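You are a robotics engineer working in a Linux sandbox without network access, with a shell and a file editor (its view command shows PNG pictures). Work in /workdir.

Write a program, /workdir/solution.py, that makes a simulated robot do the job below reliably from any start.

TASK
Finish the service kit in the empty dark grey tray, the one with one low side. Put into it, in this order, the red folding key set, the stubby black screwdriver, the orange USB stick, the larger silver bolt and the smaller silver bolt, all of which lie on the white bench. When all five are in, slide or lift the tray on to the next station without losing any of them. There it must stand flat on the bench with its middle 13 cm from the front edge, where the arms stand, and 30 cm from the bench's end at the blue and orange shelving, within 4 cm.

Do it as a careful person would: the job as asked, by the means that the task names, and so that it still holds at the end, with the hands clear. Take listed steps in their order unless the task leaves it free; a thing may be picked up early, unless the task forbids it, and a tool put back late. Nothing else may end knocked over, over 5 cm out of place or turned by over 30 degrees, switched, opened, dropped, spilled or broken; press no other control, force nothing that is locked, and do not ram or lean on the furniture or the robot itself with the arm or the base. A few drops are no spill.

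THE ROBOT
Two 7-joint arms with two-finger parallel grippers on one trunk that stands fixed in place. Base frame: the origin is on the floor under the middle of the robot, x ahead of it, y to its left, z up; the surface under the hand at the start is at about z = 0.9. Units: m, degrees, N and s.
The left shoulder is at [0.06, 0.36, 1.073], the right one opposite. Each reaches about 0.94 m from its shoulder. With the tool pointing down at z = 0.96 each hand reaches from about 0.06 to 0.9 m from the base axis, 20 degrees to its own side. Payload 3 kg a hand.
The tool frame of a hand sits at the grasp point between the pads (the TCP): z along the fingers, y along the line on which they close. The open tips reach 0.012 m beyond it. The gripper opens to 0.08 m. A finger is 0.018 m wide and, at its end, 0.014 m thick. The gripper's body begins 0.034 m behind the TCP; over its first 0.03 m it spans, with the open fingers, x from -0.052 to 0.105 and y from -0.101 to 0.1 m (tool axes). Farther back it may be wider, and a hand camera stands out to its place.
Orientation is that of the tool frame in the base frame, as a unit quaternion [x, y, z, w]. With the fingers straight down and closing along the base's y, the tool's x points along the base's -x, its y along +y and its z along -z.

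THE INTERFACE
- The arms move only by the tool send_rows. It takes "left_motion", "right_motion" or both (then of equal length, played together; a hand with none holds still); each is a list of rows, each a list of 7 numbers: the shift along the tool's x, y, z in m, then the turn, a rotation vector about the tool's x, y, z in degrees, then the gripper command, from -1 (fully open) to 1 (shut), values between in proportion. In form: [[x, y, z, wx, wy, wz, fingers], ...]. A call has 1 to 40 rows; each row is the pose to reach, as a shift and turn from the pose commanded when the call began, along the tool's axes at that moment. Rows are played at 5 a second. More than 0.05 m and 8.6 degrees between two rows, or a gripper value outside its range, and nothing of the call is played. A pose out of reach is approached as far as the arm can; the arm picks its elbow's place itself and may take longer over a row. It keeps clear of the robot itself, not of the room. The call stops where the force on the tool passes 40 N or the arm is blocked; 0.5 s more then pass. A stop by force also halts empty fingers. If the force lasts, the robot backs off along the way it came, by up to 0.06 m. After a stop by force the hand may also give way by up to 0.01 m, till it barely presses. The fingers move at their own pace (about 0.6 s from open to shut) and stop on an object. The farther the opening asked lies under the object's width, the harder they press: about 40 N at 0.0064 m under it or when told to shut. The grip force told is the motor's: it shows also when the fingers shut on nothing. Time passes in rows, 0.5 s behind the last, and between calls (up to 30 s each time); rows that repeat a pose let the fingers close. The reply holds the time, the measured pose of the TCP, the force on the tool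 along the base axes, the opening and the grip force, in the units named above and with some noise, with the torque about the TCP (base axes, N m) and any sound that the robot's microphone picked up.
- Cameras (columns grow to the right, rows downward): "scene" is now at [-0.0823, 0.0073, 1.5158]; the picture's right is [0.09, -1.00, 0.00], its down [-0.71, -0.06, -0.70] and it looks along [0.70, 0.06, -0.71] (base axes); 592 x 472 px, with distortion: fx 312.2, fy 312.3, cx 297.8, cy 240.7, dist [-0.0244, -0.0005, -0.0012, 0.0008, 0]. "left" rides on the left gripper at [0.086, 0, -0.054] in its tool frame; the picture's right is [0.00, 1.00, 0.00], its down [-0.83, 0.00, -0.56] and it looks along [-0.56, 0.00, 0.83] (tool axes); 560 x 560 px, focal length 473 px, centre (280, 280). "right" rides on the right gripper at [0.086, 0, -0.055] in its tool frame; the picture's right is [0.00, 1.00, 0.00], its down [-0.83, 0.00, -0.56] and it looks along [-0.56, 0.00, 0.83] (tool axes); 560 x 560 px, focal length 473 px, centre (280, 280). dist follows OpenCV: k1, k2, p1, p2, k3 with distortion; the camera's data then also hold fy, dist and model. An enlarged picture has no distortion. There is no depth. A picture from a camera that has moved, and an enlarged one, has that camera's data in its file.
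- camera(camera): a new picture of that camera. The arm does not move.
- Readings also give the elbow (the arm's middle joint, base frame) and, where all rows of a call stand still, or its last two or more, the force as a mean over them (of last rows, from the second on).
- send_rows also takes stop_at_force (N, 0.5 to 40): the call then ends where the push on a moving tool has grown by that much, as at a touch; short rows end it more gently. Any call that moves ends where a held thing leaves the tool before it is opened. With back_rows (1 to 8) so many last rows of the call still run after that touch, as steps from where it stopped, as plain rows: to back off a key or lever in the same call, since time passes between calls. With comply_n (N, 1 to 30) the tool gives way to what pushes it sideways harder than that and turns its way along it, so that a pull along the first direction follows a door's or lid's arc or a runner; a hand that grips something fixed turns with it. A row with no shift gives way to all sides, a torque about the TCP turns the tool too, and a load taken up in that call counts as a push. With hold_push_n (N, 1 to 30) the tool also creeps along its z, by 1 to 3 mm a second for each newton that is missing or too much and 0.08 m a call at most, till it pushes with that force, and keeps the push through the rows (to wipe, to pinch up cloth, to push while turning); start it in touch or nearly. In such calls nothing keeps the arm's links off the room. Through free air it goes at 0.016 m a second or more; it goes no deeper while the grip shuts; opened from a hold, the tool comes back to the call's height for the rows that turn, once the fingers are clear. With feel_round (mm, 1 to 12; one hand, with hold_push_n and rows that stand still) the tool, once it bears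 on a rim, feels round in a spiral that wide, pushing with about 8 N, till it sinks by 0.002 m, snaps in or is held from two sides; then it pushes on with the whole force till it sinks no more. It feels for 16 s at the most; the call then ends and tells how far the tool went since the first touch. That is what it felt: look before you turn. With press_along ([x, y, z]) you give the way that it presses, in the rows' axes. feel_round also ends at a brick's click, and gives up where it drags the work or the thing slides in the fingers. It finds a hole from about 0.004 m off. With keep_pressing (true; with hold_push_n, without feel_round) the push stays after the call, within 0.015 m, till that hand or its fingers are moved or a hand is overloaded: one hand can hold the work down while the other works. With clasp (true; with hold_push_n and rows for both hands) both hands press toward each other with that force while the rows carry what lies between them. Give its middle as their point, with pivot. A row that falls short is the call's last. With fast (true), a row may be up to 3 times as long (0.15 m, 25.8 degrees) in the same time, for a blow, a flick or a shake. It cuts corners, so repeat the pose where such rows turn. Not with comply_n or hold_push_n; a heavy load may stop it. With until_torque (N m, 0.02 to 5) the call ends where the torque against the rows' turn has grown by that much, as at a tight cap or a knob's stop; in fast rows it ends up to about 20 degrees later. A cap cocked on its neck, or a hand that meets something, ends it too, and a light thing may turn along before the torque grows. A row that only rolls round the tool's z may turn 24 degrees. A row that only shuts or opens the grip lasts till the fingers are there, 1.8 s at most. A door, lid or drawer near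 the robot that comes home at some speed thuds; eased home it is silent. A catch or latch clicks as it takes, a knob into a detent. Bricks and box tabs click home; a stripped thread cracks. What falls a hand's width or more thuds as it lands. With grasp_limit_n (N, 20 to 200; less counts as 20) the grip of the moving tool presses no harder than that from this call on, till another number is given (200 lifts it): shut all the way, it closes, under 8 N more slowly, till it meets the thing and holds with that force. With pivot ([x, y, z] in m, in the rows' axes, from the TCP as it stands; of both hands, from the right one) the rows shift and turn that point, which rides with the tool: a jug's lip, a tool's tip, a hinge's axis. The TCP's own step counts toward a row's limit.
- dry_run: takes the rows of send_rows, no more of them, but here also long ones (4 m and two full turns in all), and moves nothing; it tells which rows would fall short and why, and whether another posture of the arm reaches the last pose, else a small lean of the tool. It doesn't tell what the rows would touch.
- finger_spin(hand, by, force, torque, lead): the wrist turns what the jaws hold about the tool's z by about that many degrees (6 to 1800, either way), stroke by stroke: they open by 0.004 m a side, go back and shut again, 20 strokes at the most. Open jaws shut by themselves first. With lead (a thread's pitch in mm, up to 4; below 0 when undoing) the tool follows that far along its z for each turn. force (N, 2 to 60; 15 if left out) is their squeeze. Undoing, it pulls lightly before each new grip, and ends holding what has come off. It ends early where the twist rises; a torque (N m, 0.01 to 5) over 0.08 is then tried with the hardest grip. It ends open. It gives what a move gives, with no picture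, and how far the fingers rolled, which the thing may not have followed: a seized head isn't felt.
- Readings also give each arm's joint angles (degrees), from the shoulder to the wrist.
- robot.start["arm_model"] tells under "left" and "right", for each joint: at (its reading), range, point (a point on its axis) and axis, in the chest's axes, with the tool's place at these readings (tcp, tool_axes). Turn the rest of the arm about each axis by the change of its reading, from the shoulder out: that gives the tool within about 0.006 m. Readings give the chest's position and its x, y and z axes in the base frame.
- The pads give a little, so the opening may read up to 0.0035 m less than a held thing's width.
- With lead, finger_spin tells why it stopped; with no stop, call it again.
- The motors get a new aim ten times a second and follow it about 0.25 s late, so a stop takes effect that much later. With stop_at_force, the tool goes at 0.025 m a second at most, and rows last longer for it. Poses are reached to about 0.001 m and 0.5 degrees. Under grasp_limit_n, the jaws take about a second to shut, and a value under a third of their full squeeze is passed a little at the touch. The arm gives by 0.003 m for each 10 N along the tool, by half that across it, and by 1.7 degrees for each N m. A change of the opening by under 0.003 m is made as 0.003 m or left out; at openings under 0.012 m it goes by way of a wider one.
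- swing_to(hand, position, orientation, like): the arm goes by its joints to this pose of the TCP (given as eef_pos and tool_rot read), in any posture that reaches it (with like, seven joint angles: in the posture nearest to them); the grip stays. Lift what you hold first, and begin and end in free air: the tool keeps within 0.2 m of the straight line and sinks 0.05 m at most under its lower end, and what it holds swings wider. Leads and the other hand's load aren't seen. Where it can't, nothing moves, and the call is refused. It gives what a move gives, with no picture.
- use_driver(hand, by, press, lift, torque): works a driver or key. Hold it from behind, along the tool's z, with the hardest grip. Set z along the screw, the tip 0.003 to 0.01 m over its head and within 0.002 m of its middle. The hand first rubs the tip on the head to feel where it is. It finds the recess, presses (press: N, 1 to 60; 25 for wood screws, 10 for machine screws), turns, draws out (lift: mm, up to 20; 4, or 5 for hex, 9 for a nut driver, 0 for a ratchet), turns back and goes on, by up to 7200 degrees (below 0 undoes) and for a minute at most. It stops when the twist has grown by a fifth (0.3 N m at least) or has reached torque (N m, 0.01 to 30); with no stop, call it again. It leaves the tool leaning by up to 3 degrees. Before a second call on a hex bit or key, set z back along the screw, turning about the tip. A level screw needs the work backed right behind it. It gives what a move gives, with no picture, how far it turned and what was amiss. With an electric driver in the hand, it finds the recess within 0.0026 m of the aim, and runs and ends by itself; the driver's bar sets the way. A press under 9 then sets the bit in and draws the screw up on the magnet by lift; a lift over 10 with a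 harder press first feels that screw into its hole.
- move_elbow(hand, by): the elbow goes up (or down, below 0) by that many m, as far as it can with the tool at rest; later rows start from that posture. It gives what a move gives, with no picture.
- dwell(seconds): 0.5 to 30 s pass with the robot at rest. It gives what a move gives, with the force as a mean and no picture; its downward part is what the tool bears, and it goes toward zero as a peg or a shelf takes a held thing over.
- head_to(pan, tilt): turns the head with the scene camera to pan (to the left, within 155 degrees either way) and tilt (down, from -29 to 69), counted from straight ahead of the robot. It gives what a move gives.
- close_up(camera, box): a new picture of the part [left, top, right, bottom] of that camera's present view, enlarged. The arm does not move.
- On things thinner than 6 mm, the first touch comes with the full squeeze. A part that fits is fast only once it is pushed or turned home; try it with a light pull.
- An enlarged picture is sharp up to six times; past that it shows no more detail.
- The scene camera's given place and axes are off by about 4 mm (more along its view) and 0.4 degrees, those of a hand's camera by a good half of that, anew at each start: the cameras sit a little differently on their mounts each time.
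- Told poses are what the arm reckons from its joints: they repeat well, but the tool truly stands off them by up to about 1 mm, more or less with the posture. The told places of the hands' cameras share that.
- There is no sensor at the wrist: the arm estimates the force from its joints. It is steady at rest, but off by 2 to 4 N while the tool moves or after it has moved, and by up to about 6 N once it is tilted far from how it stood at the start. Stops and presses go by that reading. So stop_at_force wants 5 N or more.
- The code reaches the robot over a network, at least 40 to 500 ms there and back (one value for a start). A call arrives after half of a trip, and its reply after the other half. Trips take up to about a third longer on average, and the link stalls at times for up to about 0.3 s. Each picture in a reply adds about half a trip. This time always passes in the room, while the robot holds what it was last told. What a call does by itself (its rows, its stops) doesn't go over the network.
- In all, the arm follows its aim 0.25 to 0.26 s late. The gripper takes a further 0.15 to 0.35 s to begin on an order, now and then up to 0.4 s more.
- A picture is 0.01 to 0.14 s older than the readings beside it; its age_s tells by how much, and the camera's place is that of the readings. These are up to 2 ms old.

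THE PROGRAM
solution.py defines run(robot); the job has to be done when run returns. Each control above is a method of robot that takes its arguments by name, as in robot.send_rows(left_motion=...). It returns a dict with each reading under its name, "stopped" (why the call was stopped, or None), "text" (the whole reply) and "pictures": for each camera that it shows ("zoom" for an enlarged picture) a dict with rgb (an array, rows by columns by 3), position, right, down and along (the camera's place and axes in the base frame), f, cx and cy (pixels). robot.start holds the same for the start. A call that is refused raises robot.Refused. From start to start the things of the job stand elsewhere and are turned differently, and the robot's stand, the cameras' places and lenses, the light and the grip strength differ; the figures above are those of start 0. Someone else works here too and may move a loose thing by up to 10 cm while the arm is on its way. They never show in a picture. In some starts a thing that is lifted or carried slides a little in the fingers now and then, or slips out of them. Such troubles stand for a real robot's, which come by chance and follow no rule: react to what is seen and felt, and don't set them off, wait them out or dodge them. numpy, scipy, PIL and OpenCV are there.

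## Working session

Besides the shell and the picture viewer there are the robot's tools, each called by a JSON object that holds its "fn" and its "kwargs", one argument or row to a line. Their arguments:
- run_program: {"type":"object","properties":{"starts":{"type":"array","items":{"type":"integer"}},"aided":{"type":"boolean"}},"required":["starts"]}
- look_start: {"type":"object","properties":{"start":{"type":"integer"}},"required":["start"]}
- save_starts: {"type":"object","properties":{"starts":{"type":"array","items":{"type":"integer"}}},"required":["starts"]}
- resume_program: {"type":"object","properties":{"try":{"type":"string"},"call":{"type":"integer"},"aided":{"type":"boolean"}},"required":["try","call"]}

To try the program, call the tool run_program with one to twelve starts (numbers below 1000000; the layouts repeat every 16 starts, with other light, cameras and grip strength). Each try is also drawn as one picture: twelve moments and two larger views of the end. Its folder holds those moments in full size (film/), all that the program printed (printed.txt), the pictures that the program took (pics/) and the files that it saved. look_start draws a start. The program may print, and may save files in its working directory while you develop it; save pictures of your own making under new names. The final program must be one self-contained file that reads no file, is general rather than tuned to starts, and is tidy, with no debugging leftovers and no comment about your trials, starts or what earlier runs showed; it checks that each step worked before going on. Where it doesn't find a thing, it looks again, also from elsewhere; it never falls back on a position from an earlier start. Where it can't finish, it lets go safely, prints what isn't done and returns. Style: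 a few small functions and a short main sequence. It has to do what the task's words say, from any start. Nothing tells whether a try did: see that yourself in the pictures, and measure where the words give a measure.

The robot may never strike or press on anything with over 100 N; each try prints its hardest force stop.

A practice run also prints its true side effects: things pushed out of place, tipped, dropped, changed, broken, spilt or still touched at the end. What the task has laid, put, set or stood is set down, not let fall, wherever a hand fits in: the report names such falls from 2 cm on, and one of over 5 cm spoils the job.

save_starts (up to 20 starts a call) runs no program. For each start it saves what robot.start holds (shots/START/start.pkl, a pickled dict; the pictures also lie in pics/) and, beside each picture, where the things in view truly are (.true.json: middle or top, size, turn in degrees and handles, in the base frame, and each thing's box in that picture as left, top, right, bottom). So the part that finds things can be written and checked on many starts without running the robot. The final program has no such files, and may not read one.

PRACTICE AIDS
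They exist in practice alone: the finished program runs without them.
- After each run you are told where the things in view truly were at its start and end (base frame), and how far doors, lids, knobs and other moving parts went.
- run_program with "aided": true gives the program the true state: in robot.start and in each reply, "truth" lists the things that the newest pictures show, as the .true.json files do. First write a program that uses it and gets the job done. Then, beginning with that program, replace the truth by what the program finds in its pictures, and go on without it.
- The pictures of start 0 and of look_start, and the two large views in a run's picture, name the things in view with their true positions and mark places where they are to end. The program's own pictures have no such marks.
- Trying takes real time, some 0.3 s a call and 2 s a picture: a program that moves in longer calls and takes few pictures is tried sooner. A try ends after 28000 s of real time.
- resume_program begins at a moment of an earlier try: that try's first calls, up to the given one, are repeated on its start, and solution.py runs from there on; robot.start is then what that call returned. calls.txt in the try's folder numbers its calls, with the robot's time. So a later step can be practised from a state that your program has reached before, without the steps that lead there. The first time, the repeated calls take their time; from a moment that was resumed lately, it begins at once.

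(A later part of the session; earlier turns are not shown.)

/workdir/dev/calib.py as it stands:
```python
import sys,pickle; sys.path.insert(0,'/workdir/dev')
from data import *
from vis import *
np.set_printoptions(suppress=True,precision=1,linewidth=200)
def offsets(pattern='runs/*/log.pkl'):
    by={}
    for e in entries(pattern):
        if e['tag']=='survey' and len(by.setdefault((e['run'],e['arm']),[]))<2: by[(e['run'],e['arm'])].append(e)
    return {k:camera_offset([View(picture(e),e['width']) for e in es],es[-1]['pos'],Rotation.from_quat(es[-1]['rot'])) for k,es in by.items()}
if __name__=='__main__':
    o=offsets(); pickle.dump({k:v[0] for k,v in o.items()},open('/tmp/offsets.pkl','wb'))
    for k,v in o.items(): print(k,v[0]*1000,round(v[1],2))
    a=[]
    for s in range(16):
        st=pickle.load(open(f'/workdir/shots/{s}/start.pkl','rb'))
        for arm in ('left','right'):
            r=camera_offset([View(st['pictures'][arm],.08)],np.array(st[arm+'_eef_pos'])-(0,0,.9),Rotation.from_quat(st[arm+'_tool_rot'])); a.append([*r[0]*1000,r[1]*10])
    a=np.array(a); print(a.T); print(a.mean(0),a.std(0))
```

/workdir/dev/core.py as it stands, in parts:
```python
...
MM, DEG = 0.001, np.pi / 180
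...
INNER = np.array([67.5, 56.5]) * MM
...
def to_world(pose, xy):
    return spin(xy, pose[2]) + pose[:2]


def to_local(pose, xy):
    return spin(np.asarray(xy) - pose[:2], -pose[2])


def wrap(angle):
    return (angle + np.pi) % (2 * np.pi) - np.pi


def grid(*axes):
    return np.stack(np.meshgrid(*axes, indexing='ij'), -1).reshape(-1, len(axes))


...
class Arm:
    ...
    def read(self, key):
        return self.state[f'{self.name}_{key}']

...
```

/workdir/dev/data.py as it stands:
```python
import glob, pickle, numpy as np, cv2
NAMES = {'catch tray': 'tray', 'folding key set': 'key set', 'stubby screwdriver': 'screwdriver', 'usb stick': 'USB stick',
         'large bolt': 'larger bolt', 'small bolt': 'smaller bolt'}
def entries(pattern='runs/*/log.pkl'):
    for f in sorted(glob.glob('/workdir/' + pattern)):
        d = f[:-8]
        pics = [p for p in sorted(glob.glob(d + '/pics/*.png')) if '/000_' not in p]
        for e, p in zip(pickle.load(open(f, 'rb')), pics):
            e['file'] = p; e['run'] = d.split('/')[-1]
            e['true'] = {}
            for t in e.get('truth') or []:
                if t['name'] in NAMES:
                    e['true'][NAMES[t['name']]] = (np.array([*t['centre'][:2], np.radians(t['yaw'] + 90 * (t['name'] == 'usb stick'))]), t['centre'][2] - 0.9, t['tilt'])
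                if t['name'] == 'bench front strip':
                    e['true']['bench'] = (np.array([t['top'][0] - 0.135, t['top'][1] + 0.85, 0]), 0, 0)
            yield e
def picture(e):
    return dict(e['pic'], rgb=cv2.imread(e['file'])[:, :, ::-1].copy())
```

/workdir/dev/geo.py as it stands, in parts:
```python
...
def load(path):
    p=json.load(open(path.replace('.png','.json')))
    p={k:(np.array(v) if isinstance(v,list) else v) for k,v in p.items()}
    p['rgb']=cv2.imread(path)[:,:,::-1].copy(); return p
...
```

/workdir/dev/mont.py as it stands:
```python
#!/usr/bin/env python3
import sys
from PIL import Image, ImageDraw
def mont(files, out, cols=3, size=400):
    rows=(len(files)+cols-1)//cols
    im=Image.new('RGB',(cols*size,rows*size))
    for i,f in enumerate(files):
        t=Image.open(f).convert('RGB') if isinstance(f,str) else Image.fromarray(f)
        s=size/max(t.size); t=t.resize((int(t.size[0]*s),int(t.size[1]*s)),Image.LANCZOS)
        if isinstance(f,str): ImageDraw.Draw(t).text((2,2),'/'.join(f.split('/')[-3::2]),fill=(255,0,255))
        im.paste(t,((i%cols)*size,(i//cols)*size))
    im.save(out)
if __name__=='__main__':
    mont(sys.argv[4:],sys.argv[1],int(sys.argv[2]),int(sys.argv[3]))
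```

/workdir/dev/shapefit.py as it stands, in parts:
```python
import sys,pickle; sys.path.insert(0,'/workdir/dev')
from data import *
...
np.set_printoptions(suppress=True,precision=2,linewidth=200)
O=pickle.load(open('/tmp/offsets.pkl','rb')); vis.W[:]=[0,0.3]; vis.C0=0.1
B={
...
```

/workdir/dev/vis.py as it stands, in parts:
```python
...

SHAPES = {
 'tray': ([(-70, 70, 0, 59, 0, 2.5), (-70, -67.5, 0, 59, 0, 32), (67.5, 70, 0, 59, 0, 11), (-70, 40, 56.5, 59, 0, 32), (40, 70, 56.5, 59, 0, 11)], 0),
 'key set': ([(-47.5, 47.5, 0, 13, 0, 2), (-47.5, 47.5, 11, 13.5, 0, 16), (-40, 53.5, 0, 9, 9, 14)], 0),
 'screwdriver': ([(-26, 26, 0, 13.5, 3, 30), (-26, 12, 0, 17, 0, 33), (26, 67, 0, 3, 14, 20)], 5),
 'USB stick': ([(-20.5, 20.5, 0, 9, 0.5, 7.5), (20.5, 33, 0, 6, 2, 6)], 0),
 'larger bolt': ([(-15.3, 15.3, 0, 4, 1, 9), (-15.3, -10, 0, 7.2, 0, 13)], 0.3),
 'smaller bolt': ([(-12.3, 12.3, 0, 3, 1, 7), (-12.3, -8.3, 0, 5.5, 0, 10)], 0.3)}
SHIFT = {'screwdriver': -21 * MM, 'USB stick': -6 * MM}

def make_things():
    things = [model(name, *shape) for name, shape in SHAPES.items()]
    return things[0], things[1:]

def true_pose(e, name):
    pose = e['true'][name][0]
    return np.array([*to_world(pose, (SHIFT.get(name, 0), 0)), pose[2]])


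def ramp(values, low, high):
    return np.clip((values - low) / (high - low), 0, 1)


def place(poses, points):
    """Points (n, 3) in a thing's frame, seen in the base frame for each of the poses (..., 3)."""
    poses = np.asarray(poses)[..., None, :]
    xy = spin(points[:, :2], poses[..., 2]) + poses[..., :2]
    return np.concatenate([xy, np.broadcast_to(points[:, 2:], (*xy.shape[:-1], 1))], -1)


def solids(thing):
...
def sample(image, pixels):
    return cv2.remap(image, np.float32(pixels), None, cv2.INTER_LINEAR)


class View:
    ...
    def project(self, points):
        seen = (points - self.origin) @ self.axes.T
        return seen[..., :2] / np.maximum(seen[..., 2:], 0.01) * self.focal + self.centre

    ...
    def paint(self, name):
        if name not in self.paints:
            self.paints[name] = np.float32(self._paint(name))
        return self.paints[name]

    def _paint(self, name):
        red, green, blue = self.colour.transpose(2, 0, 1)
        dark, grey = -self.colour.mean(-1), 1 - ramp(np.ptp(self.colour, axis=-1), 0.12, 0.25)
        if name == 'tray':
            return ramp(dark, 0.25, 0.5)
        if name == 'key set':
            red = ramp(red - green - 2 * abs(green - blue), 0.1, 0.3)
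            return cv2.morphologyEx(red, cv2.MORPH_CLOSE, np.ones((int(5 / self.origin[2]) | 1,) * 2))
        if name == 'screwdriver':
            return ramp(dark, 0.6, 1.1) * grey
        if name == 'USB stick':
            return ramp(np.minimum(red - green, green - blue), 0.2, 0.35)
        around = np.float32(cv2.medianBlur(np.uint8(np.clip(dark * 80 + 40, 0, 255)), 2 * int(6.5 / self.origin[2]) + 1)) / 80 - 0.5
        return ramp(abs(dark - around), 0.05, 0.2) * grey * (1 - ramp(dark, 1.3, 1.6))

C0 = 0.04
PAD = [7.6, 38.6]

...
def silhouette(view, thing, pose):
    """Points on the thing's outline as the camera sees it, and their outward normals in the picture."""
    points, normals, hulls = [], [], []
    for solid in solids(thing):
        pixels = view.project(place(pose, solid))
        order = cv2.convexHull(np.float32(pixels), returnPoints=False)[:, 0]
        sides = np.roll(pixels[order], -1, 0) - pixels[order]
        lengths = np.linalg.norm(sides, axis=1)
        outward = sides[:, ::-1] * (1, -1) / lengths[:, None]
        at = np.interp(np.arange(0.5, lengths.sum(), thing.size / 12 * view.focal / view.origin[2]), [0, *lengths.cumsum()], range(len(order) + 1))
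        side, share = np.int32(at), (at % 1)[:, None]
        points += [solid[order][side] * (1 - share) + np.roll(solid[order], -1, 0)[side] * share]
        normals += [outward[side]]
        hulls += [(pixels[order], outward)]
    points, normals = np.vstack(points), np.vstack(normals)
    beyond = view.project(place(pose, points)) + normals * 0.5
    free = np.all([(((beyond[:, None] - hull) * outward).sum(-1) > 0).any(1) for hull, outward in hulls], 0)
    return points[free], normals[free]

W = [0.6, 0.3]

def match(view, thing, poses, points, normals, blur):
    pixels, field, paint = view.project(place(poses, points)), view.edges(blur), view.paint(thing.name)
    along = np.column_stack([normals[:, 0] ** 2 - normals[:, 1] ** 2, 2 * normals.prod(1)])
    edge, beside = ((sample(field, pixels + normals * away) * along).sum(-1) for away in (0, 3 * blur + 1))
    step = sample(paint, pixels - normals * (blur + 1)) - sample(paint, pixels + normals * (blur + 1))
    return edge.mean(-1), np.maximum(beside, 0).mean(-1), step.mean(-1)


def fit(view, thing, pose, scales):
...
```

View /tmp/m1.png

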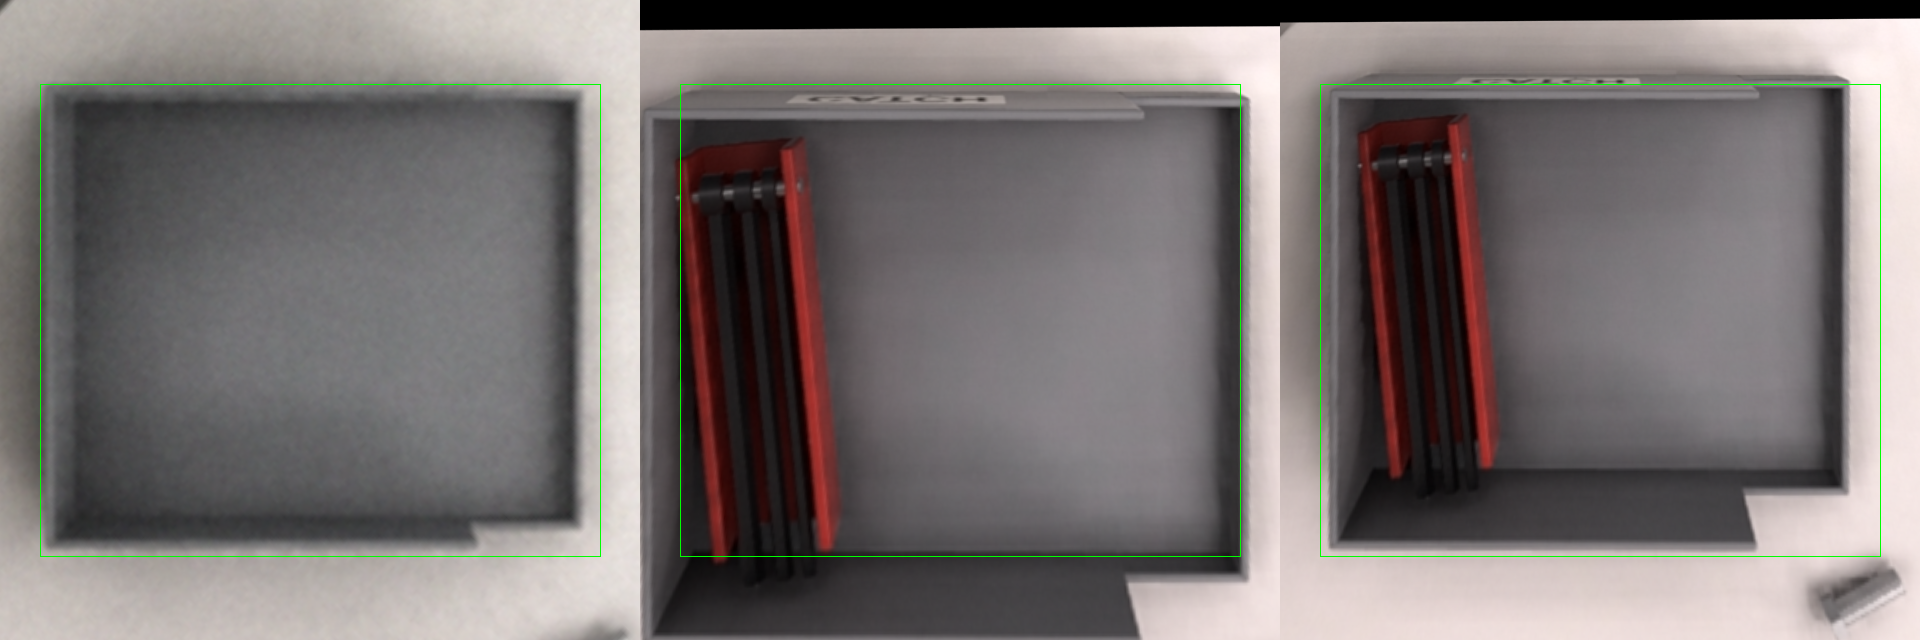

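```bash
cd /workdir && cat > /tmp/b.py <<'E'
import sys,pickle; sys.path.insert(0,'/workdir/dev')
from data import *
from vis import *
from mont import mont
O=pickle.load(open('/tmp/offsets.pkl','rb')); tray,kit=make_things(); items=[]
for e in entries():
    if e['tag'].startswith(('carry','lifted')): continue
    for t in kit[3:]:
        if t.name in e['true']:
            view=View(picture(e),e['width'],O[(e['run'],e['arm'])]); pose=true_pose(e,t.name)
            if sample(view.clear,view.project(place([pose],np.vstack(solids(t))))).mean()>.99:
                intray='tray' in e['true'] and (abs(to_local(e['true']['tray'][0],pose[:2]))<INNER).all()
                items.append((intray,view.origin[2],e,view,t,pose))
items.sort(key=lambda x:x[:2]); sel=items[::max(1,len(items)//24)][:24]; ims=[]
for intray,h,e,view,t,pose in sel:
    g=grid(np.arange(-30,30,.4),np.arange(-30,30,.4)).reshape(150,150,2)[...,::-1]*MM
    px=view.project(np.dstack([to_world(pose,g),np.full((150,150),.005+intray*.0025)]))
    l=view.colour.mean(-1); s=max(1,.45*MM*view.focal/h)
    fine=cv2.GaussianBlur(l,(0,0),s*.6); d=abs(fine-cv2.GaussianBlur(l,(0,0),s*1.8))
    en=cv2.GaussianBlur(d,(0,0),s*1.2)
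    ims.append(np.vstack([sample(picture(e)['rgb'],px),np.uint8(np.clip(sample(en,px)/.06,0,1)*255)[...,None].repeat(3,2),np.uint8(sample(view.paint(t.name),px)*255)[...,None].repeat(3,2)]))
cv2.imwrite('/tmp/m1.png',np.vstack([np.hstack(ims[:12]),np.hstack(ims[12:])])[...,::-1])
E
python3 /tmp/b.py
```

```text
(no output)
```

View /tmp/m1.png

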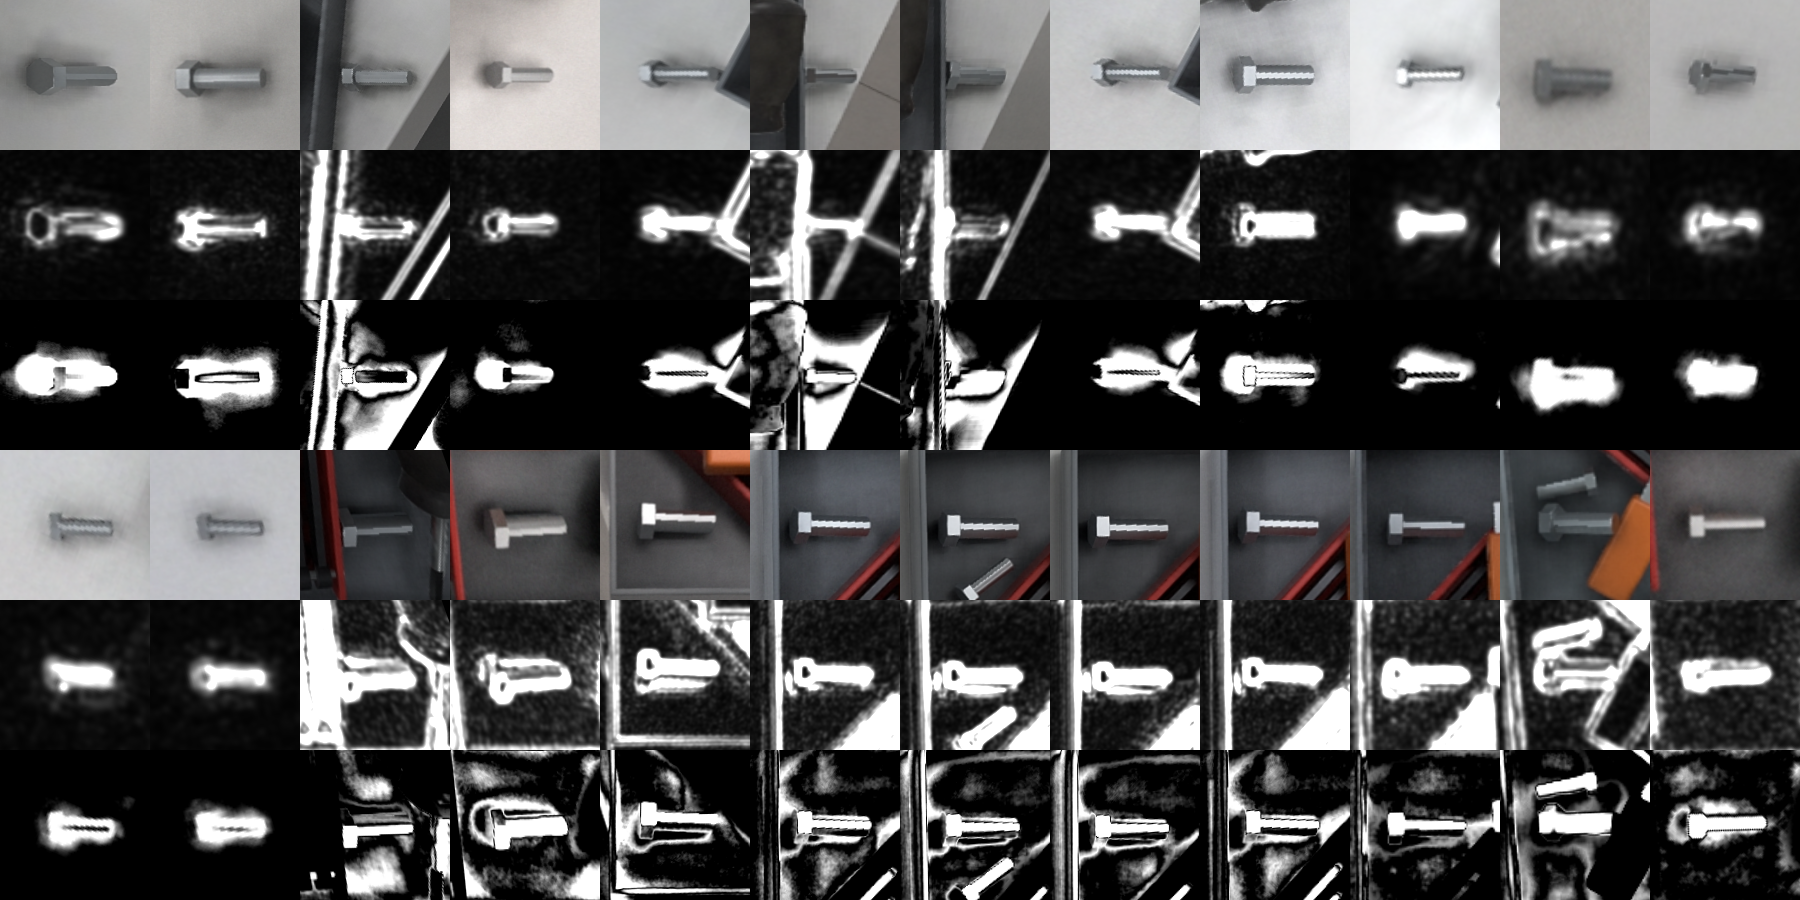

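```bash
cd /workdir && python3 - <<'E'
import re
s=open('dev/vis.py').read()
s=s[:s.index("        around = np.float32(cv2.medianBlur")]+'''        blur = max(1, 0.45 * MM * self.focal / self.origin[2])
        detail = abs(cv2.GaussianBlur(dark, (0, 0), 0.6 * blur) - cv2.GaussianBlur(dark, (0, 0), 1.8 * blur))
        detail = cv2.GaussianBlur(detail, (0, 0), blur)
        calm = np.percentile(detail, 40) * np.exp(np.maximum(cv2.GaussianBlur(dark, (0, 0), 3 * blur), 0) * 0.6)
        return cv2.morphologyEx(np.float32(ramp(detail - 1.5 * calm, E[0], E[1])), cv2.MORPH_CLOSE, np.ones((int(4 * blur) | 1,) * 2))
E = [0.006, 0.02]
'''+s[s.index("\nC0 = 0.04"):]
s=s[:s.index("SHAPES = {")]+'''SHAPES = {
 'tray': ([(-67.5, 67.5, 0, 56.5, 0, 2.5), (-67.5, -65.5, 0, 56.5, 0, 32), (65.5, 67.5, 0, 56.5, 0, 11.5), (-67.5, 39, 55, 56.5, 0, 32), (39, 67.5, 55, 56.5, 0, 11.5)], 0),
 'key set': ([(-47.5, 47.5, 0, 13, 0, 2), (-47.5, 47.5, 11, 13.5, 0, 16), (-40, 53.5, 0, 9, 9, 14)], 0),
 'screwdriver': ([(-25, 25, 0, 13.5, 2.5, 29.5), (-25, 9.5, 0, 17, 0, 33), (25, 64, 0, 2.7, 13, 18.5)], 5),
 'USB stick': ([(-20.2, 20.2, 0, 8.6, 1, 7.5), (20.2, 33, 0, 6, 2, 6)], 0),
 'larger bolt': ([(-15.2, 15.2, 0, 4, 1, 9), (-15.2, -9.8, 0, 7, 0, 12.5)], 0.3),
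 'smaller bolt': ([(-12, 12, 0, 3, 0.7, 6.7), (-12, -8, 0, 5.4, 0, 9.6)], 0.3)}
SHIFT = {'screwdriver': -19.4 * MM, 'USB stick': -6.5 * MM}
'''+s[s.index("\ndef make_things"):]
s=s.replace("step = sample(paint, pixels - normals * (blur + 1)) - sample(paint, pixels + normals * (blur + 1))","step = sample(paint, pixels - normals * (W[2] * blur + 1)) - sample(paint, pixels + normals * (W[3] * blur + 1))").replace("W = [0.6, 0.3]","W = [0.6, 0.3, 1, 1]").replace("PAD = [7.6, 38.6]","PAD = [7.6, 39.0]")
s=s.replace("thing.size / 12 * view.focal","min(thing.size / 14, 3 * MM) * view.focal")
open('dev/vis.py','w').write(s)
E
python3 dev/calib.py | tail -1
cat > dev/sweep.py <<'E'
import sys,pickle; sys.path.insert(0,'/workdir/dev')
from data import *
import vis
from vis import *
cv2.setNumThreads(1)
np.set_printoptions(suppress=True,precision=2,linewidth=200)
O=pickle.load(open('/tmp/offsets.pkl','rb')); tray,kit=make_things(); T={t.name:t for t in [tray,*kit]}
for name in sys.argv[1:]:
  t=T[name]; data=[]
  for e in entries():
    if e['tag'].startswith(('carry','lifted')) or name not in e['true']: continue
    view=View(picture(e),e['width'],O[(e['run'],e['arm'])]); pose=true_pose(e,name)
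    if name!='tray' and 'tray' in e['true'] and (abs(to_local(e['true']['tray'][0],pose[:2]))<INNER+.02).all(): continue
    if sample(view.clear,view.project(place([pose],np.vstack(solids(t))))).mean()>0.99: data.append([view,pose])
  data=data[::max(1,len(data)//18)]
  scales=np.array([s for s in (6,4,2.5,1.5,1,.7,.5) if s*MM<t.size/6 and s*MM>t.size/100])*MM
  print(name,len(data))
  for c0 in (.04,.08):
    vis.C0=c0
    for d in data: d[0].fields={}
    for w in ([0,.3,1,1],[0,.6,1,2],[0,1,1,3],[0,1,2,4],[.4,.6,1,3]):
        vis.W[:]=w; r=[]; rng=np.random.default_rng(0)
        for view,pose in data:
            p0=pose+rng.uniform(-1,1,3)*(t.size/8,t.size/8,.12)
            s,_,p,_=fit(view,t,p0,scales); f=fit(view,t,p0+(0,0,np.pi),scales)[0]
            o=max(fit(view,T['smaller bolt' if name=='larger bolt' else 'larger bolt'],p0+(0,0,a),scales)[0] for a in (0,np.pi)) if 'bolt' in name else 0
            r.append([np.linalg.norm(p[:2]-pose[:2])*1000 if view.origin[2]<.3 else np.nan,abs(wrap(p[2]-pose[2]))/DEG,s,s-f,s-o])
        r=np.array(r); print(' ',c0,w,'err',np.nanpercentile(r[:,0],[50,100]),'yaw',np.percentile(r[:,1],[50,100]),'score',np.percentile(r[:,2],[0,50]),'flip',np.percentile(r[:,3],[0,15,50]),'other',np.percentile(r[:,4],[0,15,50]) if 'bolt' in name else '')
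E
python3 dev/sweep.py 'larger bolt' 'smaller bolt' 'USB stick' > /tmp/a.txt & python3 dev/sweep.py tray screwdriver 'key set' > /tmp/b.txt; wait; cat /tmp/a.txt /tmp/b.txt
```

```text
[ 0.3 -0.5  1.2  8.5] [1.7 1.2 2.9 0.8]
larger bolt 20
  0.04 [0, 0.3, 1, 1] err [1.98 9.11] yaw [ 1.76 10.56] score [0.43 0.58] flip [-0.07  0.01  0.16] other [-0.16 -0.06  0.  ]
  0.04 [0, 0.6, 1, 2] err [1.69 7.36] yaw [1.56 9.24] score [0.68 0.83] flip [-0.02  0.06  0.18] other [-0.07  0.04  0.1 ]
  0.04 [0, 1, 1, 3] err [1.6  7.37] yaw [0.89 4.71] score [1.03 1.21] flip [-0.02  0.13  0.32] other [-0.08  0.14  0.24]
  0.04 [0, 1, 2, 4] err [1.85 7.03] yaw [0.74 4.18] score [1.06 1.3 ] flip [-0.03  0.04  0.28] other [-0.09  0.14  0.24]
  0.04 [0.4, 0.6, 1, 3] err [1.89 7.37] yaw [1.09 9.64] score [0.57 0.84] flip [-0.03  0.03  0.25] other [-0.1   0.06  0.19]
  0.08 [0, 0.3, 1, 1] err [2.04 7.42] yaw [1.02 4.47] score [0.33 0.42] flip [-0.04  0.02  0.11] other [-0.11 -0.05 -0.02]
  0.08 [0, 0.6, 1, 2] err [1.67 7.62] yaw [1.36 5.23] score [0.49 0.63] flip [-0.02  0.05  0.12] other [-0.09 -0.01  0.07]
  0.08 [0, 1, 1, 3] err [1.76 7.16] yaw [0.91 9.8 ] score [0.87 1.03] flip [-0.03  0.09  0.24] other [-0.11  0.14  0.21]
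  0.08 [0, 1, 2, 4] err [ 1.89 10.43] yaw [0.54 6.25] score [0.74 1.12] flip [-0.07  0.02  0.21] other [-0.33  0.1   0.2 ]
  0.08 [0.4, 0.6, 1, 3] err [1.79 7.49] yaw [0.71 8.86] score [0.59 0.71] flip [-0.03  0.07  0.2 ] other [-0.09  0.08  0.14]
smaller bolt 30
  0.04 [0, 0.3, 1, 1] err [3.26 5.77] yaw [ 1.8  20.95] score [0.35 0.62] flip [-0.06  0.    0.06] other [-0.18  0.05  0.14]
  0.04 [0, 0.6, 1, 2] err [2.71 5.68] yaw [ 1.53 13.8 ] score [0.46 0.82] flip [-0.14  0.01  0.1 ] other [-0.16  0.04  0.14]
  0.04 [0, 1, 1, 3] err [2.79 5.68] yaw [0.87 7.83] score [0.7  1.19] flip [-0.02  0.1   0.23] other [-0.2   0.1   0.23]
  0.04 [0, 1, 2, 4] err [2.78 5.25] yaw [1.42 7.54] score [0.77 1.32] flip [-0.02  0.08  0.24] other [-0.23  0.15  0.23]
  0.04 [0.4, 0.6, 1, 3] err [2.79 5.7 ] yaw [ 1.39 14.99] score [0.4  0.82] flip [-0.06  0.06  0.14] other [-0.19  0.07  0.15]
  0.08 [0, 0.3, 1, 1] err [3.21 5.88] yaw [ 1.44 15.71] score [0.21 0.43] flip [-0.07 -0.02  0.04] other [-0.14  0.05  0.1 ]
  0.08 [0, 0.6, 1, 2] err [2.86 5.72] yaw [ 1.71 10.81] score [0.32 0.64] flip [-0.04 -0.    0.08] other [-0.17  0.03  0.1 ]
  0.08 [0, 1, 1, 3] err [2.71 4.99] yaw [1.15 7.59] score [0.53 1.03] flip [-0.04  0.06  0.16] other [-0.24  0.06  0.2 ]
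  0.08 [0, 1, 2, 4] err [2.83 5.25] yaw [1.17 7.06] score [0.64 1.16] flip [-0.01  0.07  0.17] other [-0.19  0.12  0.19]
  0.08 [0.4, 0.6, 1, 3] err [2.83 5.72] yaw [1.12 8.55] score [0.32 0.72] flip [-0.02  0.04  0.13] other [-0.19  0.09  0.13]
USB stick 23
  0.04 [0, 0.3, 1, 1] err [1.04 4.78] yaw [0.28 1.73] score [0.8  0.91] flip [0.02 0.06 0.14] other 
  0.04 [0, 0.6, 1, 2] err [1.01 4.78] yaw [0.28 1.6 ] score [0.93 1.1 ] flip [0.02 0.07 0.15] other 
  0.04 [0, 1, 1, 3] err [1.01 4.81] yaw [0.25 1.46] score [1.09 1.36] flip [0.01 0.06 0.17] other 
  0.04 [0, 1, 2, 4] err [1.11 4.32] yaw [0.28 1.52] score [1.31 1.43] flip [0.04 0.07 0.2 ] other 
  0.04 [0.4, 0.6, 1, 3] err [1.09 4.78] yaw [0.21 1.34] score [0.82 1.02] flip [-0.    0.04  0.14] other 
  0.08 [0, 0.3, 1, 1] err [1.09 4.78] yaw [0.28 1.34] score [0.65 0.8 ] flip [0.02 0.04 0.1 ] other 
  0.08 [0, 0.6, 1, 2] err [1.07 4.56] yaw [0.17 1.34] score [0.79 1.  ] flip [0.02 0.04 0.12] other 
  0.08 [0, 1, 1, 3] err [1.09 4.56] yaw [0.24 3.37] score [0.98 1.24] flip [0.01 0.05 0.13] other 
  0.08 [0, 1, 2, 4] err [1.08 4.47] yaw [0.28 1.47] score [1.1  1.33] flip [0.03 0.07 0.16] other 
  0.08 [0.4, 0.6, 1, 3] err [1.09 4.69] yaw [0.26 1.17] score [0.75 0.94] flip [0.01 0.03 0.11] other 
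tray 23
  0.04 [0, 0.3, 1, 1] err [1.74 2.78] yaw [0.22 0.81] score [0.64 0.82] flip [-0.05  0.04  0.16] other 
  0.04 [0, 0.6, 1, 2] err [1.84 3.76] yaw [0.35 1.11] score [0.74 0.97] flip [0.   0.11 0.21] other 
  0.04 [0, 1, 1, 3] err [1.67 3.45] yaw [0.28 0.98] score [0.99 1.23] flip [0.04 0.15 0.32] other 
  0.04 [0, 1, 2, 4] err [ 2.05 13.24] yaw [0.18 1.48] score [0.9  1.25] flip [0.02 0.13 0.26] other 
  0.04 [0.4, 0.6, 1, 3] err [1.75 3.14] yaw [0.34 0.91] score [0.69 0.9 ] flip [-0.    0.1   0.23] other 
  0.08 [0, 0.3, 1, 1] err [2.37 6.32] yaw [0.18 0.73] score [0.41 0.63] flip [-0.03  0.    0.11] other 
  0.08 [0, 0.6, 1, 2] err [1.93 4.64] yaw [0.22 0.81] score [0.56 0.78] flip [-0.01  0.04  0.15] other 
  0.08 [0, 1, 1, 3] err [1.68 4.96] yaw [0.22 0.88] score [0.83 1.05] flip [0.02 0.11 0.22] other 
  0.08 [0, 1, 2, 4] err [ 1.82 12.86] yaw [0.19 0.61] score [0.8  1.08] flip [-0.07  0.09  0.26] other 
  0.08 [0.4, 0.6, 1, 3] err [1.64 5.02] yaw [0.35 0.88] score [0.65 0.8 ] flip [0.02 0.12 0.22] other 
screwdriver 35
  0.04 [0, 0.3, 1, 1] err [2.01 3.92] yaw [1.04 7.48] score [0.71 0.94] flip [0.29 0.35 0.45] other 
  0.04 [0, 0.6, 1, 2] err [2.02 4.21] yaw [1.13 7.79] score [0.88 1.13] flip [0.34 0.41 0.53] other 
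  0.04 [0, 1, 1, 3] err [2.16 5.93] yaw [1.13 7.79] score [1.09 1.41] flip [0.36 0.46 0.63] other 
  0.04 [0, 1, 2, 4] err [1.93 6.23] yaw [1.11 7.57] score [1.17 1.47] flip [0.33 0.45 0.63] other 
  0.04 [0.4, 0.6, 1, 3] err [1.88 4.03] yaw [1.13 8.25] score [0.79 1.06] flip [0.24 0.41 0.52] other 
  0.08 [0, 0.3, 1, 1] err [1.81 3.68] yaw [1.22 7.17] score [0.58 0.83] flip [0.23 0.32 0.41] other 
  0.08 [0, 0.6, 1, 2] err [1.84 4.21] yaw [1.16 7.71] score [0.76 1.04] flip [0.3  0.39 0.51] other 
  0.08 [0, 1, 1, 3] err [1.86 5.14] yaw [1.26 8.16] score [1.   1.32] flip [0.38 0.43 0.59] other 
  0.08 [0, 1, 2, 4] err [1.8  4.56] yaw [1.21 7.71] score [1.1  1.39] flip [0.35 0.43 0.6 ] other 
  0.08 [0.4, 0.6, 1, 3] err [1.86 3.9 ] yaw [1.22 7.85] score [0.71 1.01] flip [0.31 0.37 0.5 ] other 
key set 20
  0.04 [0, 0.3, 1, 1] err [0.9  1.51] yaw [0.32 0.84] score [1.01 1.06] flip [0.09 0.11 0.17] other 
  0.04 [0, 0.6, 1, 2] err [0.85 1.51] yaw [0.34 1.05] score [1.21 1.28] flip [0.07 0.11 0.18] other 
  0.04 [0, 1, 1, 3] err [0.83 1.51] yaw [0.26 0.95] score [1.48 1.6 ] flip [0.05 0.11 0.17] other 
  0.04 [0, 1, 2, 4] err [0.8  1.39] yaw [0.25 0.95] score [1.5 1.6] flip [0.04 0.09 0.16] other 
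  0.04 [0.4, 0.6, 1, 3] err [0.88 1.43] yaw [0.22 0.95] score [1.13 1.19] flip [0.07 0.11 0.17] other 
  0.08 [0, 0.3, 1, 1] err [0.9  1.39] yaw [0.28 0.95] score [0.9 1. ] flip [0.09 0.11 0.16] other 
  0.08 [0, 0.6, 1, 2] err [0.83 1.31] yaw [0.23 1.05] score [1.14 1.21] flip [0.08 0.11 0.16] other 
  0.08 [0, 1, 1, 3] err [0.76 1.51] yaw [0.26 0.95] score [1.44 1.52] flip [0.06 0.09 0.16] other 
  0.08 [0, 1, 2, 4] err [0.84 1.35] yaw [0.21 0.95] score [1.46 1.52] flip [0.05 0.09 0.15] other 
  0.08 [0.4, 0.6, 1, 3] err [0.76 1.33] yaw [0.16 1.05] score [1.1  1.17] flip [0.07 0.1  0.16] other 
```

```bash
cd /workdir && sed -i 's/^W = \[0.6, 0.3, 1, 1\]/W = [0, 1, 1, 3]/' dev/vis.py && cat > /tmp/res.py <<'E'
import sys,pickle; sys.path.insert(0,'/workdir/dev')
from data import *
from vis import *
np.set_printoptions(suppress=True,precision=2,linewidth=200)
O=pickle.load(open('/tmp/offsets.pkl','rb')); tray,kit=make_things(); R=[]
for e in entries():
    if e['tag'].startswith(('carry','lifted')): continue
    o=O[(e['run'],e['arm'])]; view=View(picture(e),e['width'],o); raw=View(picture(e),e['width'])
    for t in [tray,*kit]:
        if t.name not in e['true'] or t.name=='screwdriver': continue
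        pose=true_pose(e,t.name)
        intray='tray' in e['true'] and t is not tray and (abs(to_local(e['true']['tray'][0],pose[:2]))<INNER+.02).all()
        if intray or sample(view.clear,view.project(place([pose],np.vstack(solids(t))))).mean()<0.99: continue
        s,seen,p,terms=fit(view,t,pose,np.array([2.5,1.5,1,.7])*MM); z=t.parts[:,5].max()/2
        obs=view.project(np.array([*p[:2],z])); true=np.array([*pose[:2],z])
        R.append((e['run'],e['arm'],t.name,o,obs,raw.project(true),(true-raw.origin)@raw.axes[2],raw.focal))
pickle.dump(R,open('/tmp/R.pkl','wb'))
E
python3 /tmp/res.py; cat > /tmp/res2.py <<'E'
import pickle,numpy as np
np.set_printoptions(suppress=True,precision=2,linewidth=200)
R=pickle.load(open('/tmp/R.pkl','rb')); by={}
for r in R: by.setdefault(r[:2],[]).append(r)
for k,rs in by.items():
    if len(rs)<8: continue
    A=[];b=[]
    for _,_,n,o,obs,exp,d,f in rs:
        x,y=(exp-279.5)/f; e=(obs-exp)/f*d*1000
        A+=[[-1,0,x,d,0,-y*d,x*d],[0,-1,y,0,d,x*d,y*d]]; b+=list(e)
    A=np.array(A);b=np.array(b); reg=np.diag([.3,.3,.3,.1,.1,.1,.05]); s=np.linalg.lstsq(np.vstack([A,reg]),np.r_[b,np.zeros(7)],rcond=None)[0]
    print(k,len(rs),'fingers',rs[0][3]*1000,'fit t',s[:3],'rot mrad',s[3:6],'scale',s[6].round(1),'rms',np.std(b-A@s).round(2),'f',rs[0][-1])
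for w in ([0,0,0],[1,1,0],[1,1,.5],[1,1,1]):
    E=[]
    for _,_,n,o,obs,exp,d,f in R:
        x,y=(exp-279.5)/f; o=o*w*1000; E.append([*((obs-exp)/f*d*1000-(-o[0]+x*o[2],-o[1]+y*o[2])),d,y])
    E=np.array(E)
    for lo,hi in ((0,.22),(.22,.33),(.33,1)):
        m=(E[:,2]>lo)&(E[:,2]<hi); print(w,lo,m.sum(),'mean',E[m,:2].mean(0),'sd',E[m,:2].std(0))
E
python3 /tmp/res2.py
```

```text
('005_start8', 'right') 11 fingers [0.  0.  1.5] fit t [0.23 0.33 2.5 ] rot mrad [ 1.74 -6.93  5.79] scale -5.6 rms 1.3 f 472.7
('005_start8', 'left') 8 fingers [-1.5 -2.   4.5] fit t [-1.13  0.43  3.4 ] rot mrad [6.39 8.06 2.02] scale -3.8 rms 1.28 f 472.7
('006_start101', 'right') 11 fingers [ 1.   1.5 -1. ] fit t [ 1.77  3.17 -0.59] rot mrad [ 1.78  1.94 -2.7 ] scale -7.9 rms 0.58 f 472.7
('006_start101', 'left') 8 fingers [ 1.  -0.5  6. ] fit t [ 0.66  0.55 -2.43] rot mrad [-0.29 -0.61 -2.44] scale 10.6 rms 1.11 f 472.7
('006_start17', 'right') 9 fingers [-0.5  2.   1.5] fit t [-0.65  3.97  0.15] rot mrad [-6.15  6.15 -0.2 ] scale -4.7 rms 0.88 f 472.7
('006_start17', 'left') 8 fingers [-0.5 -2.5 -2. ] fit t [-0.29  0.97  1.97] rot mrad [ 0.72  7.05 -2.41] scale -16.2 rms 1.31 f 472.7
('006_start34', 'right') 11 fingers [-0.5  1.5 -0.5] fit t [ 0.16  2.55 -0.99] rot mrad [ 5.9  -1.21 -2.55] scale -4.3 rms 0.51 f 472.7
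('006_start34', 'left') 10 fingers [1.5 1.5 3. ] fit t [ 1.43  1.36 -1.52] rot mrad [ 0.66 -5.79 -4.2 ] scale 7.7 rms 0.69 f 472.7
('006_start52', 'left') 20 fingers [-3.  -1.   0.5] fit t [-2.37  0.99 -0.89] rot mrad [ 3.45  7.46 -0.86] scale -5.4 rms 0.67 f 472.7
('006_start73', 'right') 10 fingers [ 0.  -0.5  0. ] fit t [-0.15  0.99 -1.97] rot mrad [-2.87  3.11 11.7 ] scale -7.1 rms 1.06 f 472.7
('006_start73', 'left') 9 fingers [ 0.5 -1.   0. ] fit t [ 0.92  0.39 -0.68] rot mrad [-0.87 -2.05 -5.84] scale -6.1 rms 1.07 f 472.7
('006_start94', 'left') 12 fingers [1.5 0.  2.5] fit t [1.65 0.28 0.38] rot mrad [-1.95  0.82 -1.78] scale -0.4 rms 0.61 f 472.7
[0, 0, 0] 0 44 mean [ 0.1  -0.79] sd [1.68 1.63]
[0, 0, 0] 0.22 41 mean [ 0.18 -1.18] sd [2.14 2.08]
[0, 0, 0] 0.33 53 mean [ 0.   -0.83] sd [2.21 2.21]
[1, 1, 0] 0 44 mean [-0.18 -0.78] sd [0.67 1.01]
[1, 1, 0] 0.22 41 mean [-0.08 -1.46] sd [1.21 1.66]
[1, 1, 0] 0.33 53 mean [-0.13 -0.82] sd [1.47 1.75]
[1, 1, 0.5] 0 44 mean [-0.17 -0.76] sd [0.7  1.04]
[1, 1, 0.5] 0.22 41 mean [-0.03 -1.4 ] sd [1.22 1.68]
[1, 1, 0.5] 0.33 53 mean [-0.05 -0.91] sd [1.48 1.7 ]
[1, 1, 1] 0 44 mean [-0.16 -0.73] sd [0.73 1.08]
[1, 1, 1] 0.22 41 mean [ 0.01 -1.34] sd [1.25 1.73]
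[1, 1, 1] 0.33 53 mean [ 0.03 -1.  ] sd [1.56 1.7 ]
```

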